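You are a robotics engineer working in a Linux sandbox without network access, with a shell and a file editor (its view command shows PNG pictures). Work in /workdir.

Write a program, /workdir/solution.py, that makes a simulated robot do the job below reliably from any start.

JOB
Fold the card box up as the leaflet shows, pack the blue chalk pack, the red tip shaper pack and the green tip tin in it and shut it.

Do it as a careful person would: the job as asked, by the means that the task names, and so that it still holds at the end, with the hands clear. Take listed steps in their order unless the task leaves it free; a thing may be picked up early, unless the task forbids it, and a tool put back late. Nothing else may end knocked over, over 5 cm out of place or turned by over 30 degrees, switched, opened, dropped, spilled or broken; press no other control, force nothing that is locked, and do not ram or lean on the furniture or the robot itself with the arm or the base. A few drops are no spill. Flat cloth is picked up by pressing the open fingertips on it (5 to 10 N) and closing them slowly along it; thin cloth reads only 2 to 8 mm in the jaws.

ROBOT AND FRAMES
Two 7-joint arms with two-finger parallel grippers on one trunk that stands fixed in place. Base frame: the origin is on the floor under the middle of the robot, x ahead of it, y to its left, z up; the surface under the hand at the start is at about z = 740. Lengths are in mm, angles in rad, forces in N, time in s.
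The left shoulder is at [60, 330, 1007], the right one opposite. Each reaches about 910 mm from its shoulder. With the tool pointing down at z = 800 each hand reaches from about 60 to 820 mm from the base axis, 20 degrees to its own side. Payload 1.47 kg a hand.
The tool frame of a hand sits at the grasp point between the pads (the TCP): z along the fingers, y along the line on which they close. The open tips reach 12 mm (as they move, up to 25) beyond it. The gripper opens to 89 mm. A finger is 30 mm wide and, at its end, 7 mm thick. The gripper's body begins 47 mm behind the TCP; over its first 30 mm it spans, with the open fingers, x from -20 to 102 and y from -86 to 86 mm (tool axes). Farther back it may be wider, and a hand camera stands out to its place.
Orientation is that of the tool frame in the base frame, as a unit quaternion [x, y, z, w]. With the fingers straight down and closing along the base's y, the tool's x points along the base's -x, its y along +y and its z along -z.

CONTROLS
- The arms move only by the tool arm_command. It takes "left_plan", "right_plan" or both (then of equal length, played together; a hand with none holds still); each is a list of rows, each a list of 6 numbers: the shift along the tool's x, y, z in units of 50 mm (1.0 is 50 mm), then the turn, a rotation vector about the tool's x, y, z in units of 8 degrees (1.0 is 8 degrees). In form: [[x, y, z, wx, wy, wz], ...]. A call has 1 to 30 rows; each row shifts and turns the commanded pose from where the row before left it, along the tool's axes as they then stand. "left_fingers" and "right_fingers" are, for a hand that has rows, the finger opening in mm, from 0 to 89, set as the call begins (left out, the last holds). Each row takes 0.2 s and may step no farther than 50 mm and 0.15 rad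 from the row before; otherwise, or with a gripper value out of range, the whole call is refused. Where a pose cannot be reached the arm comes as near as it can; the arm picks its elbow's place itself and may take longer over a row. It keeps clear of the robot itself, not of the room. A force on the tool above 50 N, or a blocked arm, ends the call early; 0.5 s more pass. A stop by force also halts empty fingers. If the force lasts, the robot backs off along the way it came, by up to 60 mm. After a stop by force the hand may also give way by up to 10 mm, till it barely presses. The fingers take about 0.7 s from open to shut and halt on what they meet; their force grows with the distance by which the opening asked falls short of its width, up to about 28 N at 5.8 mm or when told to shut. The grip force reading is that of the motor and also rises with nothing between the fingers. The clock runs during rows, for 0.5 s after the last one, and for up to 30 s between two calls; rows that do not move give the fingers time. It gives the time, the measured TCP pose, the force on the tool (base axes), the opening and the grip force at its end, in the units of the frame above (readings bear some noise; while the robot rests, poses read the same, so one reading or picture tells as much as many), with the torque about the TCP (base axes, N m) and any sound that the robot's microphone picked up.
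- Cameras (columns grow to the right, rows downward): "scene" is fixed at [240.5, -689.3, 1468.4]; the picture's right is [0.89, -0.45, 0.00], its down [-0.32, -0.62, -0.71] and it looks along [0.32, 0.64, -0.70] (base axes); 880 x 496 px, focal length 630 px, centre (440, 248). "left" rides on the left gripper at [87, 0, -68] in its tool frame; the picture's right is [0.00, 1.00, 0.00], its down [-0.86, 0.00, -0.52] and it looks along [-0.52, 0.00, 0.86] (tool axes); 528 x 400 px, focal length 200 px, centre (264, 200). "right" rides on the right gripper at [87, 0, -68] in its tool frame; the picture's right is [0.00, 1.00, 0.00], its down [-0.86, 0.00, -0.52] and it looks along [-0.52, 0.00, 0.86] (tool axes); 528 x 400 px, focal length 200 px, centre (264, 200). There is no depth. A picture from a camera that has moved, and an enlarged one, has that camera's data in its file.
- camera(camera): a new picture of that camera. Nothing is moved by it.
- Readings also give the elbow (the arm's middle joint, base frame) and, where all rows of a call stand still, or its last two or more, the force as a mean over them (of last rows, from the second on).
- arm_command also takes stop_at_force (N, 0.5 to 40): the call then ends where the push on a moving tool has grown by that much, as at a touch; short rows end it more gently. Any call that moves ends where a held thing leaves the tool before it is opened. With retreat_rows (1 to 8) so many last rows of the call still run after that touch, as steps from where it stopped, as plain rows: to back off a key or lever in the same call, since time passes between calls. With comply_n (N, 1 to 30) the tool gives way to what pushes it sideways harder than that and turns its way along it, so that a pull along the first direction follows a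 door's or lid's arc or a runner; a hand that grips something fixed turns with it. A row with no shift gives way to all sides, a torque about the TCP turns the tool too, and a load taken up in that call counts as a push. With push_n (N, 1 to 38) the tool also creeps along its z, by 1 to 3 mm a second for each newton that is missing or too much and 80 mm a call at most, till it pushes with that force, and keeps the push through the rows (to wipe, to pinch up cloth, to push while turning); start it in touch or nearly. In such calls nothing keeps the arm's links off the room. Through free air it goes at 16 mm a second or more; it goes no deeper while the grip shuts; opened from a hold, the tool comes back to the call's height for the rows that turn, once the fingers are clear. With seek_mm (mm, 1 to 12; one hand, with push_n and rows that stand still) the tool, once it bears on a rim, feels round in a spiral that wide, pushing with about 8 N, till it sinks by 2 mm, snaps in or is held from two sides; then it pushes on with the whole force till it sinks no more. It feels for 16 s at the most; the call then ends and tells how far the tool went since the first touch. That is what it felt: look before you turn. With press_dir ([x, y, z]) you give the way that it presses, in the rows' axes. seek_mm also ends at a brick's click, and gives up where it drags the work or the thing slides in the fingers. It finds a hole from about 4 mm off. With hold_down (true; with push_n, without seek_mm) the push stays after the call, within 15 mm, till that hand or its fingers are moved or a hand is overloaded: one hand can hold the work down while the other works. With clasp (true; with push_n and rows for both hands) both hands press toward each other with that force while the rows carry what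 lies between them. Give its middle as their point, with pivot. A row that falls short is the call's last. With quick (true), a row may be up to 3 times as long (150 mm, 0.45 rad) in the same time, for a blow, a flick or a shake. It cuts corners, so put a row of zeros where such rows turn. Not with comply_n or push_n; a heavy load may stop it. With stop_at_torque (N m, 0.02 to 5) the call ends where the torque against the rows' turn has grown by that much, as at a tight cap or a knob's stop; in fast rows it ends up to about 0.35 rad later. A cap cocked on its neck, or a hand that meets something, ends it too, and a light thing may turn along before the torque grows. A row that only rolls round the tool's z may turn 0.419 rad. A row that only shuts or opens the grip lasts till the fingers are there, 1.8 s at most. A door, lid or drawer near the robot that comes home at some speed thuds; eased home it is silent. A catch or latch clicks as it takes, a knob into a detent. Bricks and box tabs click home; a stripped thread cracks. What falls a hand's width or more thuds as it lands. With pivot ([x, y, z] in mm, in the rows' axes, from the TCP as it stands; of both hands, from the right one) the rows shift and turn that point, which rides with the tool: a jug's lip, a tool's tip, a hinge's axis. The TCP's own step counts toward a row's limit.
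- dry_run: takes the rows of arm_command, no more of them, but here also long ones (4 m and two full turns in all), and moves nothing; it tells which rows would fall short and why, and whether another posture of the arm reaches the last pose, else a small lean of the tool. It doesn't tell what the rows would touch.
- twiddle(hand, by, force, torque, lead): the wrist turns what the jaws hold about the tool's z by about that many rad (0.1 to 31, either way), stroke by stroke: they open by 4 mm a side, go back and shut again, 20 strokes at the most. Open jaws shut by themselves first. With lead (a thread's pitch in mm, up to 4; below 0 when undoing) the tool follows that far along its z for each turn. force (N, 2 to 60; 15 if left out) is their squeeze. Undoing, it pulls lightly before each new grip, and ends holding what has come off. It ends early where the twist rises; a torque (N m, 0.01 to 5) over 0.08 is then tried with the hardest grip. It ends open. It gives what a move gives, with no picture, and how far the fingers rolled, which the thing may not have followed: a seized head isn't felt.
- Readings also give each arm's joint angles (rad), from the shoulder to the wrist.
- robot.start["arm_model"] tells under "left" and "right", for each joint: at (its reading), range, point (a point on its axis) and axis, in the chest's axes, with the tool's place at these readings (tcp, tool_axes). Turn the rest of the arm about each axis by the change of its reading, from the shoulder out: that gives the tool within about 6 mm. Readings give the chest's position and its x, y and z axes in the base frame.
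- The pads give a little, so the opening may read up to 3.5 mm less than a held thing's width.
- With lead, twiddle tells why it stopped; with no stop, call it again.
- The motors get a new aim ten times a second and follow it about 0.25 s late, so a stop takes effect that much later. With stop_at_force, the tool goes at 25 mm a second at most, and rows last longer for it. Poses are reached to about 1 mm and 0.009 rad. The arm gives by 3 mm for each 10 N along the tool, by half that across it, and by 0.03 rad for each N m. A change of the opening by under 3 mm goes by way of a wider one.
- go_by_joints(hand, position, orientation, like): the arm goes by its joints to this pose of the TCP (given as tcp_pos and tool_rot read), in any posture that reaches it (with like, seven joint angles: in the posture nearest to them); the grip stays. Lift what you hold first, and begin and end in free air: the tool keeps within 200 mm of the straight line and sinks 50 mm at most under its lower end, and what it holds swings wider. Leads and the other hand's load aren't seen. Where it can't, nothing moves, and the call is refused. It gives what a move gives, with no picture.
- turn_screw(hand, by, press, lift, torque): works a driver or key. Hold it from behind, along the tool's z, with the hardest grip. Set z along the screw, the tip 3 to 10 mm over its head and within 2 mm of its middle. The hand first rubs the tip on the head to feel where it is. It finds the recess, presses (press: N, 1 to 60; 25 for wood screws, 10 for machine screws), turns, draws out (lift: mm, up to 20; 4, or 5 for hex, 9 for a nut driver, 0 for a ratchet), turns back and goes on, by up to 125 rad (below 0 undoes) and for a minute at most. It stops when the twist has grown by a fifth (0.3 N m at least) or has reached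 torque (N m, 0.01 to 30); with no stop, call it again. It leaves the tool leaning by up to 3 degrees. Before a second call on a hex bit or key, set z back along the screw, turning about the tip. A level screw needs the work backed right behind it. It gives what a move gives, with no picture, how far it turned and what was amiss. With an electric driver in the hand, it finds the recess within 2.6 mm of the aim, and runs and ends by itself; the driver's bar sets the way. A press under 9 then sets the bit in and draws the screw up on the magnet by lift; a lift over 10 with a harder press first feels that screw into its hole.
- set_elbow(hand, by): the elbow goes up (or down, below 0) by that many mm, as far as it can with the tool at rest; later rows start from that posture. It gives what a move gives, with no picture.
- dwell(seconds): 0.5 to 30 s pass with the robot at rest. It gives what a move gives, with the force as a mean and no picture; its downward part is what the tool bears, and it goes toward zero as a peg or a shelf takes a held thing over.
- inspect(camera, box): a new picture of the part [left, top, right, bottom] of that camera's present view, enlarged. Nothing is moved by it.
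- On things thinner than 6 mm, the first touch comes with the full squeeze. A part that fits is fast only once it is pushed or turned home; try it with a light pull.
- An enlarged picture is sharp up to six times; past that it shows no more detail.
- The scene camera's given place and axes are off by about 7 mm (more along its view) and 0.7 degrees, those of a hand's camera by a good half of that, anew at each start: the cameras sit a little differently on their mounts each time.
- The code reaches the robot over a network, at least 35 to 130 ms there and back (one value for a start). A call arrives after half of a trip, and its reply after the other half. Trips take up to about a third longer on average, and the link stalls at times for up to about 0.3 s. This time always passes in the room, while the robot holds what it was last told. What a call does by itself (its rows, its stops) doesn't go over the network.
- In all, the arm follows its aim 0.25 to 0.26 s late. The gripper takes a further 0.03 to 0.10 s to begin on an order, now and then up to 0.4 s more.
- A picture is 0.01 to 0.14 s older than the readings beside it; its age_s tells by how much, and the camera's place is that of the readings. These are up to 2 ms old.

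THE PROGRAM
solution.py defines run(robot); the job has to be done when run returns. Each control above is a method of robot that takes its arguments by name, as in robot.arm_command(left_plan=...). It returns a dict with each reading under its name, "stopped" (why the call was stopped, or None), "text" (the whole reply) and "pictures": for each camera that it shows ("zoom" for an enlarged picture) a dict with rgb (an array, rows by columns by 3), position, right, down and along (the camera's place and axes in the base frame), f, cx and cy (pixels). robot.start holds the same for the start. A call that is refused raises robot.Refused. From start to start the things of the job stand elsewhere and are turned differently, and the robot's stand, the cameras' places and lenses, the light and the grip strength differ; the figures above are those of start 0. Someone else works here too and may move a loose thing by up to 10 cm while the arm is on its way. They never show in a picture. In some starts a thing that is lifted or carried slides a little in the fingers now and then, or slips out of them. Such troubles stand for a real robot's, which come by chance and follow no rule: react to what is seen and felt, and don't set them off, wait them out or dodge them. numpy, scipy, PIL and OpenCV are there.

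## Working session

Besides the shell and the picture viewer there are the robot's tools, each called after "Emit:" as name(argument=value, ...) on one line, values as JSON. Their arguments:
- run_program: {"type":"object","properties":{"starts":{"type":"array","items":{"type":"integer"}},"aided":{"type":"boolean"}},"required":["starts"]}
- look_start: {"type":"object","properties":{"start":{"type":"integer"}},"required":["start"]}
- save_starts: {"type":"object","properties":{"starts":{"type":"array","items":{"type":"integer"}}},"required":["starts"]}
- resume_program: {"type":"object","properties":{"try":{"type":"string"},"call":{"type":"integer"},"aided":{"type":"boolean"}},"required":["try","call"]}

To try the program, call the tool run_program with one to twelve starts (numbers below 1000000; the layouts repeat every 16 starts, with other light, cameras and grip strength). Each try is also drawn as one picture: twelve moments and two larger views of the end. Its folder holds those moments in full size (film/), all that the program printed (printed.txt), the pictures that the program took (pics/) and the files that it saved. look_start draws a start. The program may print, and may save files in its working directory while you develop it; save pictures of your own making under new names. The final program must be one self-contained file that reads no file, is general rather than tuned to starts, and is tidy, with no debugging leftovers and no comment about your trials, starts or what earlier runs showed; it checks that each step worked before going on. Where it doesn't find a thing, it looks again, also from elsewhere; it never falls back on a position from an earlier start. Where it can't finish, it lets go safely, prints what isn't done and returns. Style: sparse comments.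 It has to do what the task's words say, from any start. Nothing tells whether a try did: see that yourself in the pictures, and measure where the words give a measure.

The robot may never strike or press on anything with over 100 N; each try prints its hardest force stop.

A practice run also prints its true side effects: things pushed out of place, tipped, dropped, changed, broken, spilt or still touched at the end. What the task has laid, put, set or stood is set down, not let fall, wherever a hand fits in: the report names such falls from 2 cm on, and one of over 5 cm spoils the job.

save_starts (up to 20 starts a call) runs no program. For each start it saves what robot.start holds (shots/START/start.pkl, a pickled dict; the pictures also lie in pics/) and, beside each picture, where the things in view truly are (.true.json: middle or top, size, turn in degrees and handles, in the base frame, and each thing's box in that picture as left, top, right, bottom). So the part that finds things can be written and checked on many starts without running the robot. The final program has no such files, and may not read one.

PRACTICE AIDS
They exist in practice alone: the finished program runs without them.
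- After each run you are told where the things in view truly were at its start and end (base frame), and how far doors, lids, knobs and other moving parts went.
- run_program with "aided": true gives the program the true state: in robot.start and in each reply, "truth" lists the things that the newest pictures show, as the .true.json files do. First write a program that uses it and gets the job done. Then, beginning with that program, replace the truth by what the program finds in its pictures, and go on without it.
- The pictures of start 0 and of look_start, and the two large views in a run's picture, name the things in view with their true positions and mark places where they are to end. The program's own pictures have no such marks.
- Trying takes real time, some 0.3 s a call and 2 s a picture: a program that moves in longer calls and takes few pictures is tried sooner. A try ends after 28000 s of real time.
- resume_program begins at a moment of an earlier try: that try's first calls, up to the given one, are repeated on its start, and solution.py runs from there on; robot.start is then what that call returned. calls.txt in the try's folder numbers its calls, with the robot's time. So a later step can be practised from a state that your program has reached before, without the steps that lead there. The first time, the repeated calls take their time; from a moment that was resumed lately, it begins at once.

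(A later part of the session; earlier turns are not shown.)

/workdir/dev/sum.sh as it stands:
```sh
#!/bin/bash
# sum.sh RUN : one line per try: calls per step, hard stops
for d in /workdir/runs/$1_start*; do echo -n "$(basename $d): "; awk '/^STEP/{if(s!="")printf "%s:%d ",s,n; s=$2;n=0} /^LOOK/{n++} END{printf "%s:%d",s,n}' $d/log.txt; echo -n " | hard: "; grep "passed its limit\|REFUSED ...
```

Emit:
run_program(starts=[112,121,205,202,204,113,115], aided=true)

```text
start 112: the program ran to its end; ended at 903 s after 450 calls; force stops 0; side effects: none; picture: runs/052_start112/film.png
truly, at the start (base frame, mm): card box middle [521.0, -88.0, 741.0], turned 36.0 degrees; blue chalk pack middle [609.0, 143.0, 752.0], turned 163.0 degrees; card box inside top [520.0, -86.0, 743.0], turned 36.0 degrees; red tip shaper pack middle [686.0, 60.0, 750.0], turned -17.0 degrees; green tip tin middle [413.0, -307.0, 749.0], turned -142.0 degrees; card box left front ear middle [487.0, -224.0, 741.0], turned to -0.0 degrees (shut 90.0, open 0.0); card box inner wall middle [602.0, -199.0, 741.0], turned to 0.0 degrees (shut 90.0, open 0.0); card box wall top middle [588.0, -179.0, 741.0], turned to -0.0 degrees (shut 90.0, open 0.0); card box front wall middle [573.0, -159.0, 741.0], turned to -0.0 degrees (shut 90.0, open 0.0); card box left side middle [434.0, -151.0, 741.0], turned to 0.0 degrees (shut 90.0, open 0.0); screw-on tip middle [536.0, -525.0, 755.0], turned -90.0 degrees; cracked ferrule middle [583.0, -525.0, 759.0], turned -90.0 degrees; card box left back ear middle [382.0, -81.0, 741.0], turned to 0.0 degrees (shut 90.0, open 0.0); tip parts board middle [558.0, -550.0, 747.0], turned -90.0 degrees; card box right front ear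 middle [662.0, -97.0, 741.0], turned to -0.0 degrees (shut 90.0, open 0.0); brass collar middle [536.0, -575.0, 753.0], turned -90.0 degrees
truly, at the end (base frame, mm): card box inside top [450.0, 6.0, 743.0], turned -89.0 degrees; card box right lid wing middle [454.0, -73.0, 770.0], turned to 101.5 degrees (shut 90.0, open 0.0); card box left lid wing middle [451.0, 84.0, 770.0], turned to 103.3 degrees (shut 90.0, open 0.0); card box right side middle [450.0, -80.0, 763.0], turned to 91.6 degrees (shut 90.0, open 0.0); card box left side middle [447.0, 92.0, 763.0], turned to 91.6 degrees (shut 90.0, open 0.0); card box right back ear middle [513.0, -54.0, 762.0], turned to 89.4 degrees (shut 90.0, open 0.0); card box lid middle [456.0, 6.0, 786.0], turned to 91.6 degrees (shut 90.0, open 0.0); card box back wall middle [516.0, 7.0, 763.0], turned to 87.0 degrees (shut 90.0, open 0.0); card box wall top middle [385.0, 4.0, 785.0], turned to 81.9 degrees (shut 90.0, open 0.0); card box lid flap middle [393.0, 5.0, 770.0], turned to 87.6 degrees (shut 90.0, open 0.0); card box inner wall middle [389.0, 5.0, 764.0], turned to 97.1 degrees (shut 90.0, open 0.0); card box front wall middle [382.0, 4.0, 763.0], turned to 89.4 degrees (shut 90.0, open 0.0); screw-on tip middle [536.0, -525.0, 755.0], turned -90.0 degrees; cracked ferrule middle [583.0, -525.0, 759.0], turned -90.0 degrees; tip parts board middle [558.0, -550.0, 747.0], turned -90.0 degrees; brass collar middle [536.0, -575.0, 753.0], turned -90.0 degrees
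truly, parts that move: card box left front ear turns from 90 (shut) to 0 (open) degrees: -0 at the start, -78.9 to 151.5 on the way, 89.6 at the end; card box inner wall turns from 90 (shut) to 0 (open) degrees: 0 at the start, 0 to 111.3 on the way, 97.1 at the end; card box wall top turns from 90 (shut) to 0 (open) degrees: -0 at the start, -0 to 98.8 on the way, 81.9 at the end; card box front wall turns from 90 (shut) to 0 (open) degrees: -0 at the start, -0.2 to 90.7 on the way, 89.4 at the end; card box left side turns from 90 (shut) to 0 (open) degrees: 0 at the start, -0.1 to 160.8 on the way, 91.6 at the end; card box left back ear turns from 90 (shut) to 0 (open) degrees: 0 at the start, -78.9 to 154 on the way, 89.4 at the end; card box right front ear turns from 90 (shut) to 0 (open) degrees: -0 at the start, -78.9 to 150.7 on the way, 89.6 at the end; card box back wall turns from 90 (shut) to 0 (open) degrees: -0 at the start, -1.3 to 90.6 on the way, 87 at the end
end step 10 calls 450 t 902s real 1236s

start 121: the program ran to its end; ended at 888 s after 434 calls; force stops 0; side effects: none; picture: runs/052_start121/film.png
truly, at the start (base frame, mm): card box middle [473.0, -139.0, 741.0], turned 29.0 degrees; blue chalk pack middle [628.0, 120.0, 752.0], turned 89.0 degrees; card box inside top [472.0, -138.0, 743.0], turned 29.0 degrees; red tip shaper pack middle [636.0, 235.0, 750.0], turned -56.0 degrees; green tip tin middle [563.0, -385.0, 749.0], turned -93.0 degrees; card box left front ear middle [423.0, -270.0, 741.0], turned to -0.0 degrees (shut 90.0, open 0.0); card box front wall middle [516.0, -216.0, 741.0], turned to -0.0 degrees (shut 90.0, open 0.0); card box wall top middle [528.0, -238.0, 741.0], turned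 to -0.0 degrees (shut 90.0, open 0.0); card box inner wall middle [540.0, -259.0, 741.0], turned to 0.0 degrees (shut 90.0, open 0.0); card box left side middle [379.0, -192.0, 741.0], turned to 0.0 degrees (shut 90.0, open 0.0); card box right front ear middle [612.0, -166.0, 741.0], turned to -0.0 degrees (shut 90.0, open 0.0); card box left back ear middle [336.0, -115.0, 741.0], turned to 0.0 degrees (shut 90.0, open 0.0); card box back wall middle [430.0, -62.0, 741.0], turned to -0.0 degrees (shut 90.0, open 0.0); card box right side middle [568.0, -87.0, 741.0], turned to 0.0 degrees (shut 90.0, open 0.0); screw-on tip middle [486.0, -475.0, 755.0], turned -90.0 degrees; cracked ferrule middle [533.0, -475.0, 759.0], turned -90.0 degrees
truly, at the end (base frame, mm): card box inside top [460.0, 1.0, 743.0], turned -89.0 degrees; card box left lid wing middle [461.0, 80.0, 770.0], turned to 103.2 degrees (shut 90.0, open 0.0); card box right lid wing middle [463.0, -78.0, 770.0], turned to 99.5 degrees (shut 90.0, open 0.0); card box left side middle [457.0, 87.0, 763.0], turned to 91.6 degrees (shut 90.0, open 0.0); card box right side middle [459.0, -85.0, 763.0], turned to 90.7 degrees (shut 90.0, open 0.0); card box right back ear middle [522.0, -59.0, 763.0], turned to 89.4 degrees (shut 90.0, open 0.0); card box lid middle [465.0, 2.0, 785.0], turned to 92.0 degrees (shut 90.0, open 0.0); card box back wall middle [526.0, 3.0, 763.0], turned to 87.0 degrees (shut 90.0, open 0.0); card box wall top middle [394.0, 0.0, 785.0], turned to 82.5 degrees (shut 90.0, open 0.0); card box lid flap middle [403.0, 1.0, 769.0], turned to 87.3 degrees (shut 90.0, open 0.0); card box inner wall middle [398.0, 0.0, 764.0], turned to 96.5 degrees (shut 90.0, open 0.0);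 card box front wall middle [391.0, 0.0, 763.0], turned to 89.4 degrees (shut 90.0, open 0.0); cracked ferrule middle [533.0, -475.0, 759.0], turned -90.0 degrees; screw-on tip middle [486.0, -475.0, 755.0], turned -90.0 degrees; tip parts board middle [508.0, -500.0, 747.0], turned -90.0 degrees; new ferrule middle [533.0, -525.0, 759.0], turned -90.0 degrees
truly, parts that move: card box left front ear turns from 90 (shut) to 0 (open) degrees: -0 at the start, -78.9 to 151.6 on the way, 89.6 at the end; card box front wall turns from 90 (shut) to 0 (open) degrees: -0 at the start, -0.2 to 90.7 on the way, 89.4 at the end; card box wall top turns from 90 (shut) to 0 (open) degrees: -0 at the start, -0 to 98.4 on the way, 82.5 at the end; card box inner wall turns from 90 (shut) to 0 (open) degrees: 0 at the start, 0 to 109.5 on the way, 96.5 at the end; card box left side turns from 90 (shut) to 0 (open) degrees: 0 at the start, 0 to 160.9 on the way, 91.6 at the end; card box right front ear turns from 90 (shut) to 0 (open) degrees: -0 at the start, -78.9 to 147.9 on the way, 89.6 at the end; card box left back ear turns from 90 (shut) to 0 (open) degrees: 0 at the start, -78.9 to 149.3 on the way, 89.4 at the end; card box back wall turns from 90 (shut) to 0 (open) degrees: -0 at the start, -1.2 to 90.7 on the way, 87 at the end
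end step 10 calls 434 t 888s real 1288s

start 205: the program ran to its end; ended at 793 s after 391 calls; force stops 0; side effects: none; picture: runs/052_start205/film.png
truly, at the start (base frame, mm): card box middle [537.0, 64.0, 741.0], turned -79.0 degrees; blue chalk pack middle [553.0, 269.0, 752.0], turned -137.0 degrees; card box inside top [539.0, 64.0, 743.0], turned -79.0 degrees; red tip shaper pack middle [636.0, 319.0, 750.0], turned 173.0 degrees; green tip tin middle [536.0, -125.0, 749.0], turned -7.0 degrees; card box right front ear middle [469.0, -59.0, 741.0], turned to -0.0 degrees (shut 90.0, open 0.0); card box right side middle [557.0, -42.0, 741.0], turned to 0.0 degrees (shut 90.0, open 0.0); card box wall top middle [426.0, 43.0, 741.0], turned to -0.0 degrees (shut 90.0, open 0.0); card box front wall middle [451.0, 47.0, 741.0], turned to -0.0 degrees (shut 90.0, open 0.0); card box inner wall middle [402.0, 38.0, 741.0], turned to 0.0 degrees (shut 90.0, open 0.0); card box left side middle [517.0, 170.0, 741.0], turned to 0.0 degrees (shut 90.0, open 0.0); card box left front ear middle [429.0, 153.0, 741.0], turned to -0.0 degrees (shut 90.0, open 0.0); card box left back ear middle [604.0, 186.0, 741.0], turned to 0.0 degrees (shut 90.0, open 0.0); card box right back ear middle [644.0, -26.0, 741.0], turned to 0.0 degrees (shut 90.0, open 0.0); card box back wall middle [624.0, 80.0, 741.0], turned to -0.0 degrees (shut 90.0, open 0.0); card box left lid wing middle [690.0, 192.0, 741.0], turned to 0.0 degrees (shut 90.0, open 0.0)
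truly, at the end (base frame, mm): card box inside top [451.0, 12.0, 743.0], turned -88.0 degrees; card box left lid wing middle [451.0, 91.0, 769.0], turned to 103.2 degrees (shut 90.0, open 0.0); card box right lid wing middle [455.0, -67.0, 768.0], turned to 99.1 degrees (shut 90.0, open 0.0); card box left side middle [446.0, 98.0, 763.0], turned to 91.6 degrees (shut 90.0, open 0.0); card box right side middle [451.0, -74.0, 763.0], turned to 90.2 degrees (shut 90.0, open 0.0); card box right back ear middle [514.0, -48.0, 763.0], turned to 89.4 degrees (shut 90.0, open 0.0); card box lid middle [456.0, 13.0, 784.0], turned to 93.2 degrees (shut 90.0, open 0.0); card box back wall middle [516.0, 14.0, 763.0], turned to 87.1 degrees (shut 90.0, open 0.0); screw-on tip middle [536.0, -375.0, 755.0], turned -90.0 degrees; card box wall top middle [385.0, 11.0, 785.0], turned to 81.8 degrees (shut 90.0, open 0.0); cracked ferrule middle [583.0, -375.0, 759.0], turned -90.0 degrees; card box lid flap middle [394.0, 11.0, 767.0], turned to 86.3 degrees (shut 90.0, open 0.0); card box inner wall middle [389.0, 11.0, 764.0], turned to 97.1 degrees (shut 90.0, open 0.0); card box front wall middle [382.0, 11.0, 763.0], turned to 89.4 degrees (shut 90.0, open 0.0); tip parts board middle [558.0, -400.0, 747.0], turned -90.0 degrees; brass collar middle [536.0, -425.0, 753.0], turned -90.0 degrees
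truly, parts that move: card box right front ear turns from 90 (shut) to 0 (open) degrees: -0 at the start, -78.9 to 147.6 on the way, 89.6 at the end; card box right side turns from 90 (shut) to 0 (open) degrees: 0 at the start, 0 to 160.8 on the way, 90.2 at the end; card box wall top turns from 90 (shut) to 0 (open) degrees: -0 at the start, -0 to 98.3 on the way, 81.8 at the end; card box front wall turns from 90 (shut) to 0 (open) degrees: -0 at the start, -0.2 to 90.7 on the way, 89.4 at the end; card box inner wall turns from 90 (shut) to 0 (open) degrees: 0 at the start, 0 to 110.7 on the way, 97.1 at the end; card box left side turns from 90 (shut) to 0 (open) degrees: 0 at the start, 0 to 160.7 on the way, 91.6 at the end; card box left front ear turns from 90 (shut) to 0 (open) degrees: -0 at the start, -78.9 to 150.4 on the way, 89.6 at the end; card box left back ear turns from 90 (shut) to 0 (open) degrees: 0 at the start, -78.9 to 149.7 on the way, 89.4 at the end
end step 10 calls 391 t 793s real 1148s

start 202: the program ran to its end; ended at 932 s after 453 calls; force stops 0; side effects: none; picture: runs/052_start202/film.png
truly, at the start (base frame, mm): card box middle [592.0, -70.0, 741.0], turned -63.0 degrees; blue chalk pack middle [565.0, 193.0, 752.0], turned -69.0 degrees; card box inside top [593.0, -69.0, 743.0], turned -63.0 degrees; red tip shaper pack middle [471.0, 209.0, 750.0], turned -54.0 degrees; green tip tin middle [646.0, -301.0, 749.0], turned 81.0 degrees; card box right front ear middle [560.0, -207.0, 741.0], turned to -0.0 degrees (shut 90.0, open 0.0); card box right side middle [641.0, -166.0, 741.0], turned to 0.0 degrees (shut 90.0, open 0.0); card box right back ear middle [719.0, -126.0, 741.0], turned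 to 0.0 degrees (shut 90.0, open 0.0); card box front wall middle [513.0, -109.0, 741.0], turned to -0.0 degrees (shut 90.0, open 0.0); card box wall top middle [491.0, -121.0, 741.0], turned to -0.0 degrees (shut 90.0, open 0.0); card box inner wall middle [469.0, -132.0, 741.0], turned to 0.0 degrees (shut 90.0, open 0.0); card box back wall middle [671.0, -30.0, 741.0], turned to -0.0 degrees (shut 90.0, open 0.0); card box left side middle [543.0, 27.0, 741.0], turned to 0.0 degrees (shut 90.0, open 0.0); card box left front ear middle [463.0, -14.0, 741.0], turned to -0.0 degrees (shut 90.0, open 0.0); card box right lid wing middle [791.0, -79.0, 741.0], turned to 0.0 degrees (shut 90.0, open 0.0); cracked ferrule middle [633.0, -475.0, 759.0], turned -90.0 degrees
truly, at the end (base frame, mm): card box inside top [474.0, -18.0, 743.0], turned -88.0 degrees; card box right lid wing middle [479.0, -98.0, 767.0], turned to 97.3 degrees (shut 90.0, open 0.0); card box left lid wing middle [474.0, 61.0, 768.0], turned to 102.9 degrees (shut 90.0, open 0.0); card box right side middle [474.0, -104.0, 763.0], turned to 91.4 degrees (shut 90.0, open 0.0); card box left side middle [470.0, 69.0, 763.0], turned to 90.1 degrees (shut 90.0, open 0.0); card box left back ear middle [534.0, 46.0, 763.0], turned to 89.4 degrees (shut 90.0, open 0.0); card box lid middle [479.0, -18.0, 783.0], turned to 93.9 degrees (shut 90.0, open 0.0); card box back wall middle [540.0, -16.0, 763.0], turned to 87.2 degrees (shut 90.0, open 0.0); card box wall top middle [408.0, -20.0, 785.0], turned to 83.1 degrees (shut 90.0, open 0.0); card box lid flap middle [417.0, -19.0, 765.0], turned to 85.6 degrees (shut 90.0, open 0.0); card box inner wall middle [412.0, -19.0, 764.0], turned to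 95.8 degrees (shut 90.0, open 0.0); card box front wall middle [405.0, -20.0, 763.0], turned to 89.4 degrees (shut 90.0, open 0.0); screw-on tip middle [586.0, -475.0, 755.0], turned -90.0 degrees; cracked ferrule middle [633.0, -475.0, 759.0], turned -90.0 degrees; tip parts board middle [608.0, -500.0, 747.0], turned -90.0 degrees; brass collar middle [586.0, -525.0, 753.0], turned -90.0 degrees
truly, parts that move: card box right front ear turns from 90 (shut) to 0 (open) degrees: -0 at the start, -78.9 to 148.7 on the way, 89.6 at the end; card box right side turns from 90 (shut) to 0 (open) degrees: 0 at the start, 0 to 160.7 on the way, 91.4 at the end; card box right back ear turns from 90 (shut) to 0 (open) degrees: 0 at the start, -78.8 to 152.5 on the way, 89.4 at the end; card box front wall turns from 90 (shut) to 0 (open) degrees: -0 at the start, -0.3 to 90.8 on the way, 89.4 at the end; card box wall top turns from 90 (shut) to 0 (open) degrees: -0 at the start, -0 to 98.3 on the way, 83.1 at the end; card box inner wall turns from 90 (shut) to 0 (open) degrees: 0 at the start, 0 to 111.3 on the way, 95.8 at the end; card box back wall turns from 90 (shut) to 0 (open) degrees: -0 at the start, -1.2 to 90.6 on the way, 87.2 at the end; card box left side turns from 90 (shut) to 0 (open) degrees: 0 at the start, -0.1 to 160.8 on the way, 90.1 at the end
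end step 10 calls 453 t 932s real 1277s

start 204: the program ran to its end; ended at 828 s after 412 calls; force stops 0; side effects: none; picture: runs/052_start204/film.png
truly, at the start (base frame, mm): card box middle [390.0, 30.0, 741.0], turned -95.0 degrees; blue chalk pack middle [337.0, 241.0, 752.0], turned 83.0 degrees; card box inside top [392.0, 30.0, 743.0], turned -95.0 degrees; red tip shaper pack middle [619.0, 190.0, 750.0], turned 16.0 degrees; green tip tin middle [412.0, -214.0, 749.0], turned 47.0 degrees; card box left lid wing middle [573.0, 111.0, 741.0], turned to 0.0 degrees (shut 90.0, open 0.0); card box left back ear middle [488.0, 129.0, 741.0], turned to 0.0 degrees (shut 90.0, open 0.0); card box right side middle [380.0, -78.0, 741.0], turned to 0.0 degrees (shut 90.0, open 0.0); card box right back ear middle [467.0, -86.0, 741.0], turned to 0.0 degrees (shut 90.0, open 0.0); card box right front ear middle [290.0, -69.0, 741.0], turned to -0.0 degrees (shut 90.0, open 0.0); card box left side middle [400.0, 138.0, 741.0], turned to 0.0 degrees (shut 90.0, open 0.0); card box lid middle [561.0, 14.0, 741.0], turned to -0.0 degrees (shut 90.0, open 0.0); card box lid flap middle [639.0, 6.0, 741.0], turned to 0.0 degrees (shut 90.0, open 0.0); card box back wall middle [478.0, 22.0, 741.0], turned to -0.0 degrees (shut 90.0, open 0.0); card box front wall middle [302.0, 38.0, 741.0], turned to -0.0 degrees (shut 90.0, open 0.0); card box wall top middle [278.0, 40.0, 741.0], turned to -0.0 degrees (shut 90.0, open 0.0)
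truly, at the end (base frame, mm): card box inside top [453.0, 12.0, 743.0], turned -89.0 degrees; card box left lid wing middle [455.0, 90.0, 769.0], turned to 103.3 degrees (shut 90.0, open 0.0); card box right lid wing middle [457.0, -68.0, 769.0], turned to 96.3 degrees (shut 90.0, open 0.0); card box left side middle [451.0, 98.0, 763.0], turned to 91.6 degrees (shut 90.0, open 0.0); card box right side middle [453.0, -74.0, 763.0], turned to 90.1 degrees (shut 90.0, open 0.0); card box right back ear middle [516.0, -49.0, 763.0], turned to 89.3 degrees (shut 90.0, open 0.0); card box lid middle [459.0, 12.0, 785.0], turned to 92.9 degrees (shut 90.0, open 0.0); card box back wall middle [519.0, 13.0, 763.0], turned to 87.1 degrees (shut 90.0, open 0.0); card box wall top middle [388.0, 11.0, 785.0], turned to 82.3 degrees (shut 90.0, open 0.0); card box lid flap middle [396.0, 11.0, 767.0], turned to 86.6 degrees (shut 90.0, open 0.0); card box inner wall middle [392.0, 11.0, 764.0], turned to 96.7 degrees (shut 90.0, open 0.0); card box front wall middle [385.0, 11.0, 763.0], turned to 89.4 degrees (shut 90.0, open 0.0); cracked ferrule middle [483.0, -475.0, 759.0], turned -90.0 degrees; screw-on tip middle [436.0, -475.0, 755.0], turned -90.0 degrees; box leaflet middle [833.0, -17.0, 873.0], turned -90.0 degrees; tip parts board middle [458.0, -500.0, 747.0], turned -90.0 degrees
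truly, parts that move: card box left lid wing turns from 90 (shut) to 0 (open) degrees: 0 at the start, 0 to 172 on the way, 103.3 at the end; card box left back ear turns from 90 (shut) to 0 (open) degrees: 0 at the start, -78.9 to 149.4 on the way, 89.4 at the end; card box right side turns from 90 (shut) to 0 (open) degrees: 0 at the start, 0 to 160.8 on the way, 90.1 at the end; card box right back ear turns from 90 (shut) to 0 (open) degrees: 0 at the start, -78.9 to 149 on the way, 89.3 at the end; card box right front ear turns from 90 (shut) to 0 (open) degrees: -0 at the start, -78.9 to 146.2 on the way, 89.5 at the end; card box left side turns from 90 (shut) to 0 (open) degrees: 0 at the start, 0 to 160.8 on the way, 91.6 at the end; card box lid turns from 90 (shut) to 0 (open) degrees: -0 at the start, -0.3 to 92.9 on the way, 92.9 at the end; card box lid flap turns from 90 (shut) to 0 (open) degrees: 0 at the start, 0 to 106.6 on the way, 86.6 at the end
end step 10 calls 412 t 828s real 1191s

start 113: the program ran to its end; ended at 949 s after 489 calls; force stops 0; side effects: none; picture: runs/052_start113/film.png
truly, at the start (base frame, mm): card box middle [654.0, 9.0, 741.0], turned 154.0 degrees; blue chalk pack middle [467.0, 137.0, 752.0], turned -106.0 degrees; card box inside top [653.0, 7.0, 743.0], turned 154.0 degrees; red tip shaper pack middle [665.0, 334.0, 750.0], turned -111.0 degrees; green tip tin middle [456.0, 57.0, 749.0], turned -151.0 degrees; card box right lid wing middle [490.0, -105.0, 741.0], turned to 0.0 degrees (shut 90.0, open 0.0); card box right back ear middle [518.0, -23.0, 741.0], turned to 0.0 degrees (shut 90.0, open 0.0); card box lid flap middle [545.0, -216.0, 741.0], turned to 0.0 degrees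 (shut 90.0, open 0.0); card box lid middle [579.0, -146.0, 741.0], turned to -0.0 degrees (shut 90.0, open 0.0); card box right side middle [556.0, 56.0, 741.0], turned to 0.0 degrees (shut 90.0, open 0.0); card box back wall middle [615.0, -71.0, 741.0], turned to -0.0 degrees (shut 90.0, open 0.0); card box right front ear middle [596.0, 137.0, 741.0], turned to -0.0 degrees (shut 90.0, open 0.0); card box left lid wing middle [666.0, -191.0, 741.0], turned to 0.0 degrees (shut 90.0, open 0.0)
truly, at the end (base frame, mm): card box middle [474.0, 14.0, 741.0], turned -87.0 degrees; card box inside top [475.0, 14.0, 743.0], turned -87.0 degrees; card box right lid wing middle [483.0, -66.0, 766.0], turned to 95.5 degrees (shut 90.0, open 0.0); card box right side middle [478.0, -72.0, 763.0], turned to 90.2 degrees (shut 90.0, open 0.0); card box left lid wing middle [474.0, 93.0, 766.0], turned to 102.7 degrees (shut 90.0, open 0.0); card box left side middle [469.0, 101.0, 763.0], turned to 90.0 degrees (shut 90.0, open 0.0); card box lid middle [481.0, 15.0, 782.0], turned to 94.9 degrees (shut 90.0, open 0.0); card box back wall middle [541.0, 18.0, 763.0], turned to 87.3 degrees (shut 90.0, open 0.0); card box wall top middle [410.0, 11.0, 785.0], turned to 81.4 degrees (shut 90.0, open 0.0); screw-on tip middle [586.0, -375.0, 755.0], turned -90.0 degrees; card box lid flap middle [418.0, 11.0, 763.0], turned to 84.7 degrees (shut 90.0, open 0.0); card box inner wall middle [414.0, 11.0, 764.0], turned to 97.5 degrees (shut 90.0, open 0.0); cracked ferrule middle [633.0, -375.0, 759.0], turned -90.0 degrees; card box front wall middle [407.0, 11.0, 763.0], turned to 89.4 degrees (shut 90.0, open 0.0); tip parts board middle [608.0, -400.0, 747.0], turned -90.0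 degrees; brass collar middle [586.0, -425.0, 753.0], turned -90.0 degrees
truly, parts that move: card box right lid wing turns from 90 (shut) to 0 (open) degrees: 0 at the start, 0 to 172 on the way, 95.5 at the end; card box right back ear turns from 90 (shut) to 0 (open) degrees: 0 at the start, -78.9 to 151.7 on the way, 89.4 at the end; card box lid flap turns from 90 (shut) to 0 (open) degrees: 0 at the start, 0 to 110.1 on the way, 84.7 at the end; card box lid turns from 90 (shut) to 0 (open) degrees: -0 at the start, -0.3 to 94.9 on the way, 94.9 at the end; card box right side turns from 90 (shut) to 0 (open) degrees: 0 at the start, -0.1 to 160.7 on the way, 90.2 at the end; card box back wall turns from 90 (shut) to 0 (open) degrees: -0 at the start, -1.2 to 90.7 on the way, 87.3 at the end; card box right front ear turns from 90 (shut) to 0 (open) degrees: -0 at the start, -78.9 to 150 on the way, 89.6 at the end; card box left lid wing turns from 90 (shut) to 0 (open) degrees: 0 at the start, 0 to 172 on the way, 102.7 at the end
end step 10 calls 489 t 949s real 1264s

start 115: the program ran to its end; ended at 850 s after 444 calls; force stops 0; side effects: none; picture: runs/052_start115/film.png
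truly, at the start (base frame, mm): card box middle [517.0, 68.0, 741.0], turned -94.0 degrees; blue chalk pack middle [489.0, 287.0, 752.0], turned 137.0 degrees; card box inside top [519.0, 68.0, 743.0], turned -94.0 degrees; red tip shaper pack middle [772.0, 311.0, 750.0], turned -31.0 degrees; green tip tin middle [527.0, -128.0, 749.0], turned 94.0 degrees; card box right front ear middle [419.0, -34.0, 741.0], turned to -0.0 degrees (shut 90.0, open 0.0); card box right side middle [510.0, -40.0, 741.0], turned to 0.0 degrees (shut 90.0, open 0.0); card box right back ear middle [597.0, -46.0, 741.0], turned to 0.0 degrees (shut 90.0, open 0.0); card box left front ear middle [435.0, 182.0, 741.0], turned to -0.0 degrees (shut 90.0, open 0.0); card box front wall middle [429.0, 74.0, 741.0], turned to -0.0 degrees (shut 90.0, open 0.0); card box left side middle [525.0, 176.0, 741.0], turned to 0.0 degrees (shut 90.0, open 0.0); card box wall top middle [404.0, 76.0, 741.0], turned to -0.0 degrees (shut 90.0, open 0.0); card box inner wall middle [380.0, 77.0, 741.0], turned to -0.0 degrees (shut 90.0, open 0.0); card box back wall middle [605.0, 61.0, 741.0], turned to -0.0 degrees (shut 90.0, open 0.0); card box left back ear middle [612.0, 169.0, 741.0], turned to 0.0 degrees (shut 90.0, open 0.0); screw-on tip middle [586.0, -325.0, 755.0], turned -90.0 degrees
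truly, at the end (base frame, mm): card box inside top [480.0, 22.0, 743.0], turned -89.0 degrees; card box right lid wing middle [483.0, -59.0, 769.0], turned to 96.3 degrees (shut 90.0, open 0.0); card box left lid wing middle [481.0, 100.0, 770.0], turned to 103.3 degrees (shut 90.0, open 0.0); card box right side middle [479.0, -65.0, 763.0], turned to 90.5 degrees (shut 90.0, open 0.0); card box left side middle [477.0, 107.0, 763.0], turned to 91.6 degrees (shut 90.0, open 0.0); screw-on tip middle [586.0, -325.0, 755.0], turned -90.0 degrees; card box lid middle [485.0, 22.0, 785.0], turned to 92.3 degrees (shut 90.0, open 0.0); cracked ferrule middle [633.0, -325.0, 759.0], turned -90.0 degrees; card box back wall middle [546.0, 23.0, 763.0], turned to 87.0 degrees (shut 90.0, open 0.0); card box wall top middle [414.0, 21.0, 785.0], turned to 82.2 degrees (shut 90.0, open 0.0); tip parts board middle [608.0, -350.0, 747.0], turned -90.0 degrees; card box lid flap middle [423.0, 21.0, 769.0], turned to 87.0 degrees (shut 90.0, open 0.0); brass collar middle [586.0, -375.0, 753.0], turned -90.0 degrees; card box inner wall middle [418.0, 21.0, 764.0], turned to 96.8 degrees (shut 90.0, open 0.0); card box front wall middle [411.0, 21.0, 763.0], turned to 89.4 degrees (shut 90.0, open 0.0); new ferrule middle [633.0, -375.0, 759.0], turned -90.0 degrees
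truly, parts that move: card box right front ear turns from 90 (shut) to 0 (open) degrees: -0 at the start, -78.9 to 148.4 on the way, 89.6 at the end; card box right side turns from 90 (shut) to 0 (open) degrees: 0 at the start, -0.1 to 160.8 on the way, 90.5 at the end; card box right back ear turns from 90 (shut) to 0 (open) degrees: 0 at the start, -78.9 to 149 on the way, 89.4 at the end; card box left front ear turns from 90 (shut) to 0 (open) degrees: -0 at the start, -78.9 to 149.9 on the way, 89.6 at the end; card box front wall turns from 90 (shut) to 0 (open) degrees: -0 at the start, -0.3 to 90.7 on the way, 89.4 at the end; card box left side turns from 90 (shut) to 0 (open) degrees: 0 at the start, 0 to 160.9 on the way, 91.6 at the end; card box wall top turns from 90 (shut) to 0 (open) degrees: -0 at the start, -0 to 98.4 on the way, 82.2 at the end; card box inner wall turns from 90 (shut) to 0 (open) degrees: -0 at the start, -0 to 111 on the way, 96.8 at the end
end step 10 calls 444 t 850s real 1194s
```

```bash
cd /workdir; dev/sum.sh 052; grep -c "short" runs/052_*/log.txt; sed -n '/^STEP 8/,/^STEP 9/p' runs/052_start204/log.txt | cut -c1-150; sed -n '/^STEP 10/,$p' runs/052_start204/log.txt | cut -c1-170
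```

```text
052_start112: 0:0 1:4 2:2 3:2 4:2 5:1 6:2 7:1 8:3 9:3 10:1 | hard: 
052_start113: 0:0 1:5 2:2 3:2 4:2 5:2 6:2 7:1 8:3 9:4 10:1 | hard: 
052_start115: 0:0 1:2 2:2 3:2 4:2 5:2 6:2 7:1 8:3 9:5 10:1 | hard: 
052_start121: 0:0 1:4 2:2 3:2 4:2 5:2 6:2 7:1 8:2 9:4 10:1 | hard: 
052_start202: 0:0 1:2 2:2 3:2 4:2 5:2 6:2 7:1 8:3 9:6 10:2 | hard: 
052_start204: 0:0 1:2 2:2 3:2 4:2 5:2 6:2 7:1 8:3 9:4 10:1 | hard: 
052_start205: 0:0 1:2 2:2 3:2 4:2 5:1 6:2 7:1 8:3 9:3 10:1 | hard: 
runs/052_start112/log.txt:0
runs/052_start113/log.txt:0
runs/052_start115/log.txt:0
runs/052_start121/log.txt:0
runs/052_start202/log.txt:0
runs/052_start204/log.txt:0
runs/052_start205/log.txt:0
STEP 8 fold the lid's wings and flap
262 534s pinch_front<steer: R(95,-64,108) F(-0,-1,0) w36 | b(-1,0,0)
263 535s pinch_front<steer: R(64,-63,47) F(0,0,-0) w36 | b(-1,0,0)
264 537s grip<pinch_front: R(64,-63,47) F(0,0,0) w10 | BW=46 b(-1,0,-1)
265 538s pinch_front<steer: R(64,-62,47) F(-0,-1,6) w10 | b(-1,1,0)
266 539s steer<square: R(73,-52,47) F(-1,-1,2) w10 | b(0,1,8)
267 541s grip<unpinch_front: R(74,-52,47) F(-0,-0,0) w30 | b(0,1,8)
268 542s unpinch_front<steer: R(99,-49,101) F(1,-1,0) w30 | b(0,1,8)
269 546s home<look: R(190,56,210) F(1,-0,-0) w0 L(-190,55,209) F(-0,1,-1) w0 | b(0,1,8)
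270 547s look<look: | b(0,1,8)
LOOK 272 0.84 (-12,450,-0) err(0.2,-0.1,-0.2) 0.6s
273 551s pinch_lid<fold_lid_edges: L(-163,164,188) F(0,0,-0) w80 | b(-0,0,0)
274 553s pinch_lid<fold_lid_edges: L(-61,144,143) F(0,-1,-0) w80 | b(-0,0,0)
275 555s grip<pinch_lid: L(-60,144,143) F(-0,0,-0) w3 | b(-1,0,0)
276 558s curl<fold_lid_edges: R(201,154,104) F(-0,-0,1) w0 | b(-1,0,0)
277 560s curl<fold_lid_edges: R(130,154,104) F(0,1,0) w0 | b(-0,0,0)
278 562s curl<fold_lid_edges: R(130,109,123) F(1,6,-3) w0 | BW=48 RW=29 b(-5,-9,-5,t2)
279 564s curl<fold_lid_edges: R(91,118,119) F(6,-2,1) w0 | LBE=88 BW=44 LID=23 RW=134 b(-8,0,0,t1)
280 567s curl<fold_lid_edges: | RW=136 b(-8,0,0,t1)
281 569s curl<fold_lid_edges: R(152,106,124) F(0,-0,-0) w0 | BW=46 LID=20 RW=75 b(-1,-1,0)
282 570s curl<fold_lid_edges: R(152,131,113) F(-0,0,0) w44 | b(-1,-1,0)
283 572s curl<fold_lid_edges: R(110,131,114) F(2,-1,0) w44 | RW=90 b(-1,0,0)
284 574s curl<fold_lid_edges: R(79,130,115) F(2,-0,1) w44 | RW=138 b(-1,1,0)
285 575s curl<fold_lid_edges: R(77,127,116) F(-4,-2,-0) w8 | RW=172 b(2,-3,0)
286 583s curl<fold_lid_edges: | b(2,-3,0)
287 585s leave_lid<fold_lid_edges: L(-58,143,143) F(-1,-1,0) w70 | b(5,0,-1,t1)
288 587s leave_lid<fold_lid_edges: L(-170,165,190) F(0,0,0) w70 | b(5,0,-1,t1)
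289 588s leave_lid<fold_lid_edges: R(81,124,118) F(0,-1,0) w85 | LID=19 RW=103 b(4,1,0)
290 590s leave_lid<fold_lid_edges: R(169,137,146) F(0,-0,0) w85 | b(4,1,0)
291 594s home<look: R(190,55,209) F(-0,0,-0) w0 L(-190,54,210) F(0,1,-0) w0 | b(4,1,0)
292 595s look<look: | b(4,1,0)
LOOK 294 0.87 (-8,452,-1) err(0.5,0.6,-0.7) RW=100/103 1.4s
295 600s pinch_lid<fold_lid_edges: R(164,165,188) F(1,0,0) w80 | b(-0,-1,1)
296 602s pinch_lid<fold_lid_edges: R(61,146,141) F(0,-0,-0) w80 | b(-0,-1,1)
297 604s grip<pinch_lid: R(61,146,141) F(-1,-0,0) w3 | b(-0,0,-0)
298 608s curl<fold_lid_edges: L(-200,155,102) F(0,-0,1) w0 | LID=21 b(-0,1,-0)
299 609s curl<fold_lid_edges: L(-131,155,103) F(-1,0,1) w0 | b(-1,1,-0)
300 612s curl<fold_lid_edges: L(-127,111,122) F(-3,6,-4) w0 | LW=30 b(5,-8,6,t2)
301 614s curl<fold_lid_edges: L(-87,119,118) F(-5,-2,2) w0 | BW=42 LID=25 LW=147 b(4,1,-0,t1)
302 617s curl<fold_lid_edges: | b(4,1,-0,t1)
303 618s curl<fold_lid_edges: L(-151,107,122) F(-1,0,0) w0 | BW=46 LID=21 LW=82 b(-1,1,-0)
304 619s curl<fold_lid_edges: L(-152,132,112) F(1,-1,0) w44 | b(-1,1,-0)
305 622s curl<fold_lid_edges: L(-109,132,112) F(-1,-0,-0) w44 | LW=95 b(-0,1,-0)
306 623s curl<fold_lid_edges: L(-78,132,113) F(-0,-2,1) w44 | LW=138 b(-0,2,-0)
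307 625s curl<fold_lid_edges: L(-78,131,114) F(2,-2,0) w8 | LW=172 b(-3,0,-0)
308 632s curl<fold_lid_edges: | b(-3,0,-0)
309 634s leave_lid<fold_lid_edges: R(61,146,142) F(-0,-0,-2) w69 | RW=96 b(-4,1,1)
310 636s leave_lid<fold_lid_edges: R(168,165,188) F(0,-0,0) w69 | b(-4,1,1)
311 638s bend_flap<fold_lid_edges: R(104,188,179) F(0,0,1) w0 | b(-4,1,1)
312 639s bend_flap<fold_lid_edges: R(35,189,178) F(-0,0,-1) w0 | b(-4,1,1)
313 642s bend_flap<fold_lid_edges: R(35,129,174) F(2,3,4) w0 | BW=42 LID=24 FL=106 b(-6,-3,-0)
314 648s bend_flap<fold_lid_edges: | b(-6,-4,-0)
315 650s bend_flap<fold_lid_edges: R(141,147,216) F(-0,0,0) w0 | BW=45 LID=21 FL=61 b(-4,1,1)
316 652s leave_lid<fold_lid_edges: L(-80,126,116) F(-0,0,0) w85 | LID=19 LW=104 b(-3,1,1)
317 653s leave_lid<fold_lid_edges: L(-170,138,143) F(0,1,-0) w85 | b(-3,1,1)
318 658s home<look: R(190,55,209) F(0,0,0) w0 L(-189,56,211) F(0,0,1) w0 | b(-3,1,1)
319 659s look<look: | b(-3,1,1)
LOOK 321 0.95 (-11,453,-1) err(-0.5,-0.3,-0.6) LW=96/104 FL=60/61 1.9s
STEP 9 pack the things
STEP 10 shut the lid
396 798s tuck<shut: R(-29,-97,109) F(-0,1,0) w60 L(-169,195,93) F(-1,-0,-0) w72 | b(-0,-0,1)
397 799s tuck<shut: R(-43,-108,102) F(1,-1,-0) w60 L(-167,204,85) F(-0,0,0) w72 | b(-0,-0,1)
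398 801s tuck<shut: R(-44,-90,51) F(-0,0,0) w60 L(-63,204,77) F(-1,1,0) w72 | b(-0,1,-0)
399 804s tuck<shut: L(-62,115,94) F(-1,-0,0) w72 | BW=77 LID=24 b(-0,1,-0)
400 806s tuck<shut: L(-64,79,93) F(-1,0,0) w72 | LBE=90 BW=91 LID=33 b(-0,1,1)
401 808s tuck<shut: L(-64,53,71) F(0,2,1) w72 | LID=63 b(-0,1,1)
402 810s tuck<shut: R(-44,-95,93) F(-1,-0,-1) w30 | b(-0,1,1)
403 813s tuck<shut: R(-44,-66,74) F(1,-2,-2) w30 | FL=106 b(-0,1,1)
404 816s tuck<shut: L(-64,43,67) F(1,4,8) w73 | BW=86 LID=85 FL=103 b(-1,2,1)
405 816s tuck<shut: R(-45,-98,81) F(0,0,0) w30 | BW=88 LID=88 FL=91 b(-2,-0,1)
406 818s tuck<shut: L(-63,37,60) F(2,1,1) w72 | LID=92 FL=88 b(-1,-1,2)
407 819s tuck<shut: R(-44,-102,133) F(-1,-1,-1) w30 L(-163,36,120) F(1,0,-1) w72 | b(-1,-1,2)
408 826s home<look: R(176,47,205) F(0,-0,-0) w0 L(-189,54,204) F(1,0,-0) w0 | RBE=89 b(-1,-1,2)
409 827s home<look: R(191,56,210) F(-1,0,0) w0 L(-191,56,209) F(-0,-0,-1) w0 | b(-1,-1,2)
410 828s look<look: | b(-1,-1,2)
LOOK 412 0.98 (-12,452,0) err(-0.4,-0.4,-0.9) BW=88/87 LID=91/93 LW=96/103 FL=44/87 1.7s
```

```bash
cd /workdir; sed -n '/^STEP 9/,$p' runs/052_start202/log.txt | grep -E "THING|LOOK|STOP|STEP|grip<|tuck|steer" | cut -c1-150; sed -n '/^STEP 9/,/^STEP 10/p' runs/052_start115/log.txt | grep -E "THING|LOOK|STOP|STEP|grip<" | cut -c1-130
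```

```text
STEP 9 pack the things
310 663s pinch_front<steer: R(95,-62,109) F(0,-0,-1) w36 | b(-1,1,-0)
311 664s pinch_front<steer: R(65,-63,46) F(-0,0,0) w36 | b(-0,1,-0)
312 666s grip<pinch_front: R(65,-64,45) F(-1,-0,1) w10 | WT=84 b(-0,1,-0)
313 667s pinch_front<steer: R(65,-63,45) F(0,-1,5) w10 | b(-0,1,-0)
314 668s steer<square: R(66,-38,46) F(-1,0,-0) w10 | b(-0,25,1)
315 670s grip<unpinch_front: R(66,-38,46) F(-0,-0,1) w30 | b(-0,25,1)
316 671s unpinch_front<steer: R(90,-38,100) F(-0,-0,0) w30 | b(-0,25,1)
LOOK 321 0.97 (11,476,-1) err(0.7,0.0,-0.6) RW=104/97 0.5s
THING 325 red  n=1 (-210,471,36)  err(-1.5,0.0,0)
328 687s grip<pick: L(-211,470,28) F(-0,1,0) w34 | b(-1,-0,1)
333 701s lower<carry: L(-13,502,31) F(-1,-1,-0) w34 STOP row 15 (left hand): changed by as much as was aske | b(-1,-0,1)
334 702s grip<release: L(-13,502,31) F(-1,0,0) w43 | b(-1,-0,1)
LOOK 340 0.97 (11,476,-0) err(0.7,-0.0,-0.4) RW=104/97 0.4s
THING 340 red  n=2 (-15,500,0)  err(0.0,-3.0,0)
THING 344 blue n=1 (-194,566,18)  err(-1.0,1.0,-3)
347 722s grip<pick: L(-195,566,29) F(0,1,0) w28 | b(-1,0,0)
352 736s lower<carry: L(-20,454,48) F(0,-0,1) w28 STOP row 10 (left hand): changed by as much as was aske | b(82,12,9)
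355 747s lower<carry: L(-194,567,48) F(-1,-0,1) w28 STOP row 6 (left hand): changed by as much as was asked | b(82,12,9)
356 749s grip<release: L(-193,566,48) F(-0,0,-0) w37 | b(82,12,9)
LOOK 362 0.91 (94,487,9) err(0.5,-0.0,-0.3) RW=104/97 0.6s
THING 367 red  n=1 (62,510,9)  err(0.5,1.0,1)
THING 371 red  n=1 (62,510,8)  err(1.5,0.5,0)
374 780s grip<pick: R(63,510,32) F(0,1,-0) w34 | b(-1,1,0)
379 794s lower<carry: R(66,508,32) F(1,-0,2) w34 STOP row 14 (right hand): changed by as much as was ask | b(-1,2,0)
380 795s grip<release: R(66,508,32) F(0,1,1) w43 | b(-1,2,0)
LOOK 386 0.94 (93,488,9) err(1.1,-0.7,-0.2) RW=104/97 0.5s
THING 386 red  n=2 (68,508,10)  err(0.5,-1.0,1)
THING 390 blue n=1 (-193,568,18)  err(-1.0,0.5,0)
393 816s grip<pick: L(-193,567,29) F(-0,0,0) w28 | b(-1,1,0)
398 831s lower<carry: L(66,461,32) F(0,-0,-0) w28 STOP row 15 (left hand): changed by as much as was aske | b(-1,1,0)
399 832s grip<release: L(66,461,32) F(0,0,-1) w37 | b(-1,1,0)
LOOK 405 0.95 (93,488,9) err(1.1,-0.8,-0.2) RW=104/97 0.5s
THING 405 red  n=2 (68,511,6)  err(0.5,-2.0,-1)
THING 405 blue n=2 (66,458,16)  err(1.0,-3.0,7)
THING 409 gree n=1 (302,647,0)  err(1.0,1.0,0)
412 851s grip<pick: R(303,647,29) F(1,0,0) w44 | b(-1,1,0)
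416 863s lower<carry: R(133,496,32) F(1,-0,1) w44 STOP row 15 (right hand): changed by as much as was ask | b(-1,1,0)
417 865s grip<release: R(133,496,32) F(1,-1,-0) w53 | b(-1,1,0)
LOOK 423 0.95 (93,488,9) err(1.0,-0.6,-0.2) RW=104/97 0.5s
THING 423 red  n=2 (69,511,6)  err(1.0,-2.0,-1)
THING 423 blue n=2 (66,456,16)  err(1.0,-5.5,7)
THING 423 gree n=2 (134,497,0)  err(1.3,0.6,-0)
STEP 10 shut the lid
424 877s pinch_front<steer: R(95,-64,109) F(0,-0,-0) w36 | b(-1,1,0)
425 878s pinch_front<steer: R(65,-65,45) F(-0,-0,-1) w36 | b(-1,1,0)
426 880s grip<pinch_front: R(65,-65,45) F(-0,0,-0) w10 | b(-1,-1,0)
427 881s pinch_front<steer: R(65,-64,45) F(2,-3,8) w10 | b(-1,-1,0)
428 883s steer<square: R(-19,-75,45) F(1,-1,1) w10 | b(-76,-2,-9)
429 885s grip<unpinch_front: R(-19,-75,45) F(0,-0,0) w30 | b(-76,-2,-9)
430 886s unpinch_front<steer: R(6,-79,100) F(-0,0,0) w30 | b(-76,-2,-9)
LOOK 434 0.98 (18,475,-0) err(0.3,-0.2,-0.0) RW=104/97 0.6s
435 899s tuck<shut: R(-26,-98,108) F(0,0,0) w60 L(-166,196,94) F(-0,0,1) w72 | b(-0,0,0)
436 900s tuck<shut: R(-42,-109,101) F(0,0,0) w60 L(-166,205,87) F(-0,0,1) w72 | b(-0,0,0)
437 901s tuck<shut: R(-45,-105,104) F(0,-0,1) w60 L(-168,204,85) F(-1,-0,0) w72 | b(-0,0,0)
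438 903s tuck<shut: R(-44,-90,51) F(0,-1,-0) w60 L(-64,204,77) F(1,0,0) w72 | b(-0,0,0)
439 906s tuck<shut: L(-63,115,95) F(0,0,-1) w72 | BW=77 LID=23 b(1,0,0)
440 908s tuck<shut: L(-63,78,93) F(1,1,0) w72 | LBE=90 BW=91 LID=33 b(1,0,0)
441 910s tuck<shut: L(-64,52,71) F(0,2,1) w72 | LID=62 b(-0,0,0)
442 912s tuck<shut: R(-44,-96,94) F(-1,0,-0) w30 | b(-0,0,1)
443 915s tuck<shut: R(-43,-65,75) F(1,-3,-1) w30 | FL=108 b(-0,0,0)
444 918s tuck<shut: L(-63,42,67) F(1,4,8) w73 | BW=86 LID=85 FL=103 b(-1,1,0)
445 919s tuck<shut: R(-46,-97,84) F(-1,0,-0) w30 STOP row 1 (left hand): the held thing left the tool; t J[[0.7, 0.2, 0.2, 2.2, -0.2, 0.6, -2.1], [-0.
446 920s tuck<shut: R(-44,-101,80) F(0,-0,1) w30 | b(-0,-3,2)
447 921s tuck<shut: L(-64,37,60) F(-1,0,1) w72 | LID=94 FL=86 b(-0,-3,2)
448 923s tuck<shut: R(-44,-101,133) F(-0,0,0) w30 L(-164,36,120) F(1,0,-0) w72 | b(-0,-3,2)
LOOK 453 0.96 (18,471,1) err(0.1,-0.6,-0.6) BW=88/87 LID=91/94 RW=104/97 FL=46/86 1.6s
STEP 9 pack the things
337 668s grip<pinch_front: R(66,-63,46) F(-0,-0,-1) w10 | b(-1,0,-1)
340 672s grip<unpinch_front: R(68,-33,47) F(0,-0,0) w30 | b(-1,28,1)
LOOK 345 0.95 (-21,478,-0) err(0.8,1.1,-0.4) 0.5s
THING 351 red  n=1 (-312,772,59)  err(-0.5,0.0,0)
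354 691s grip<pick: L(-313,766,30) F(1,-0,-1) w34 | b(-1,-1,0)
358 699s lower<carry: L(-326,716,30) F(-0,1,1) w34 STOP row 10 (left hand): changed by as much as was aske | b(-1,-1,0)
359 700s grip<release: L(-326,717,30) F(0,0,1) w43 | b(-1,-1,0)
THING 362 red  n=1 (-324,722,58)  err(-2.0,0.0,-1)
LOOK 367 0.96 (-21,478,-0) err(0.7,0.8,-0.3) 0.5s
THING 372 red  n=1 (-324,722,60)  err(-1.5,0.0,1)
375 721s grip<pick: L(-323,724,30) F(-0,-1,0) w34 | b(-1,-1,0)
380 736s lower<carry: L(-44,504,32) F(0,-1,0) w34 STOP row 15 (left hand): changed by as much as was aske | b(0,0,0)
381 738s grip<release: L(-44,504,32) F(0,1,0) w43 | b(0,0,0)
LOOK 387 0.96 (-21,479,-0) err(0.2,0.6,-0.3) 0.4s
THING 387 red  n=2 (-44,504,0)  err(-0.5,0.0,0)
THING 392 blue n=1 (-288,489,46)  err(-1.5,0.0,-1)
395 756s grip<pick: L(-289,488,28) F(-1,-0,0) w28 | b(-0,-1,0)
400 770s lower<carry: L(-51,457,31) F(-1,-1,0) w28 STOP row 15 (left hand): changed by as much as was aske | b(-0,-1,0)
401 771s grip<release: L(-51,457,31) F(-0,0,-0) w37 | b(-0,-1,0)
LOOK 408 0.96 (-21,478,-0) err(0.2,0.5,-0.3) 0.4s
THING 408 red  n=2 (-43,506,-1)  err(0.0,-1.0,0)
THING 408 blue n=2 (-54,457,4)  err(0.0,0.0,4)
THING 412 gree n=1 (222,507,0)  err(1.0,0.0,-0)
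415 791s grip<pick: R(223,507,26) F(1,-0,0) w44 | b(-0,-0,0)
420 804s lower<carry: R(21,480,29) F(-1,1,0) w44 STOP row 15 (right hand): changed by as much as was ask | b(-0,-0,0)
421 806s grip<release: R(21,480,29) F(0,-0,-1) w53 | b(-0,-0,0)
LOOK 427 0.95 (-21,479,-0) err(0.4,0.6,-0.3) 0.6s
THING 427 red  n=2 (-43,506,0)  err(0.0,-1.5,1)
THING 427 blue n=2 (-54,457,4)  err(-0.5,0.0,4)
THING 427 gree n=2 (23,480,0)  err(1.2,0.2,-0)
STEP 10 shut the lid
```

```bash
cd /workdir; sed -n '/^THING 344/,/^LOOK 362/p' runs/052_start202/log.txt | cut -c1-170; cat runs/052_start202/printed.txt | tail -5; ls runs/052_start202/film runs/052_start202/pics | tail -75 | tr '\n' ' '
```

```text
THING 344 blue n=1 (-194,566,18)  err(-1.0,1.0,-3)
345 718s pick<stow: L(-194,567,74) F(-0,-0,-0) w58 | b(-1,0,0)
346 720s pick<stow: L(-194,565,29) F(0,0,0) w58 | b(-1,0,0)
347 722s grip<pick: L(-195,566,29) F(0,1,0) w28 | b(-1,0,0)
348 724s carry<stow: L(-180,463,59) F(-0,-0,1) w28 | b(-1,0,0)
349 731s carry<stow: L(-62,460,80) F(-0,-0,-1) w28 | b(40,7,5)
350 732s carry<stow: L(-20,452,80) F(-0,0,0) w28 | b(81,12,9)
351 733s carry<stow: L(-19,452,81) F(1,0,-1) w28 | b(81,12,9)
352 736s lower<carry: L(-20,454,48) F(0,-0,1) w28 STOP row 10 (left hand): changed by as much as was aske | b(82,12,9)
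353 742s carry<stow: L(-179,462,60) F(-0,0,-0) w28 | b(82,12,9)
354 745s carry<stow: L(-195,567,62) F(0,1,-1) w28 | b(82,12,9)
355 747s lower<carry: L(-194,567,48) F(-1,-0,1) w28 STOP row 6 (left hand): changed by as much as was asked | b(82,12,9)
356 749s grip<release: L(-193,566,48) F(-0,0,-0) w37 | b(82,12,9)
357 750s rise<release: L(-195,565,90) F(0,0,-0) w37 | b(82,12,9)
358 751s rise<stow: R(320,399,222) F(0,-1,-1) w0 L(-194,565,201) F(-1,-0,0) w37 | b(82,12,9)
359 755s home<look: R(190,55,210) F(0,0,0) w0 L(-190,56,208) F(-0,-0,-0) w0 | b(82,12,9)
360 756s look<look: | b(82,12,9)
LOOK 362 0.91 (94,487,9) err(0.5,-0.0,-0.3) RW=104/97 0.6s
end step 10 calls 453 t 932s real 1277s
190_right.png 191_left.json 191_left.png 229_right.json 229_right.png 230_left.json 230_left.png 249_right.json 249_right.png 250_left.json 250_left.png 267_right.json 267_right.png 268_left.json 268_left.png 289_right.json 289_right.png 290_left.json 290_left.png 300_right.json 300_right.png 301_left.json 301_left.png 324_right.json 324_right.png 325_left.json 325_left.png 353_right.json 353_right.png 354_left.json 354_left.png 365_right.json 365_right.png 366_left.json 366_left.png 370_left.json 370_left.png 385_right.json 385_right.png 386_left.json 386_left.png 390_left.json 390_left.png 408_right.json 408_right.png 409_left.json 409_left.png 415_right.json 415_right.png 419_right.json 419_right.png 433_right.json 433_right.png 434_left.json 434_left.png 439_left.json 439_left.png 453_right.json 453_right.png 454_left.json 454_left.png 458_right.json 458_right.png 472_right.json 472_right.png 473_left.json 473_left.png 483_right.json 483_right.png 484_left.json 484_left.png 503_right.json 503_right.png 504_left.json 504_left.png 
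```

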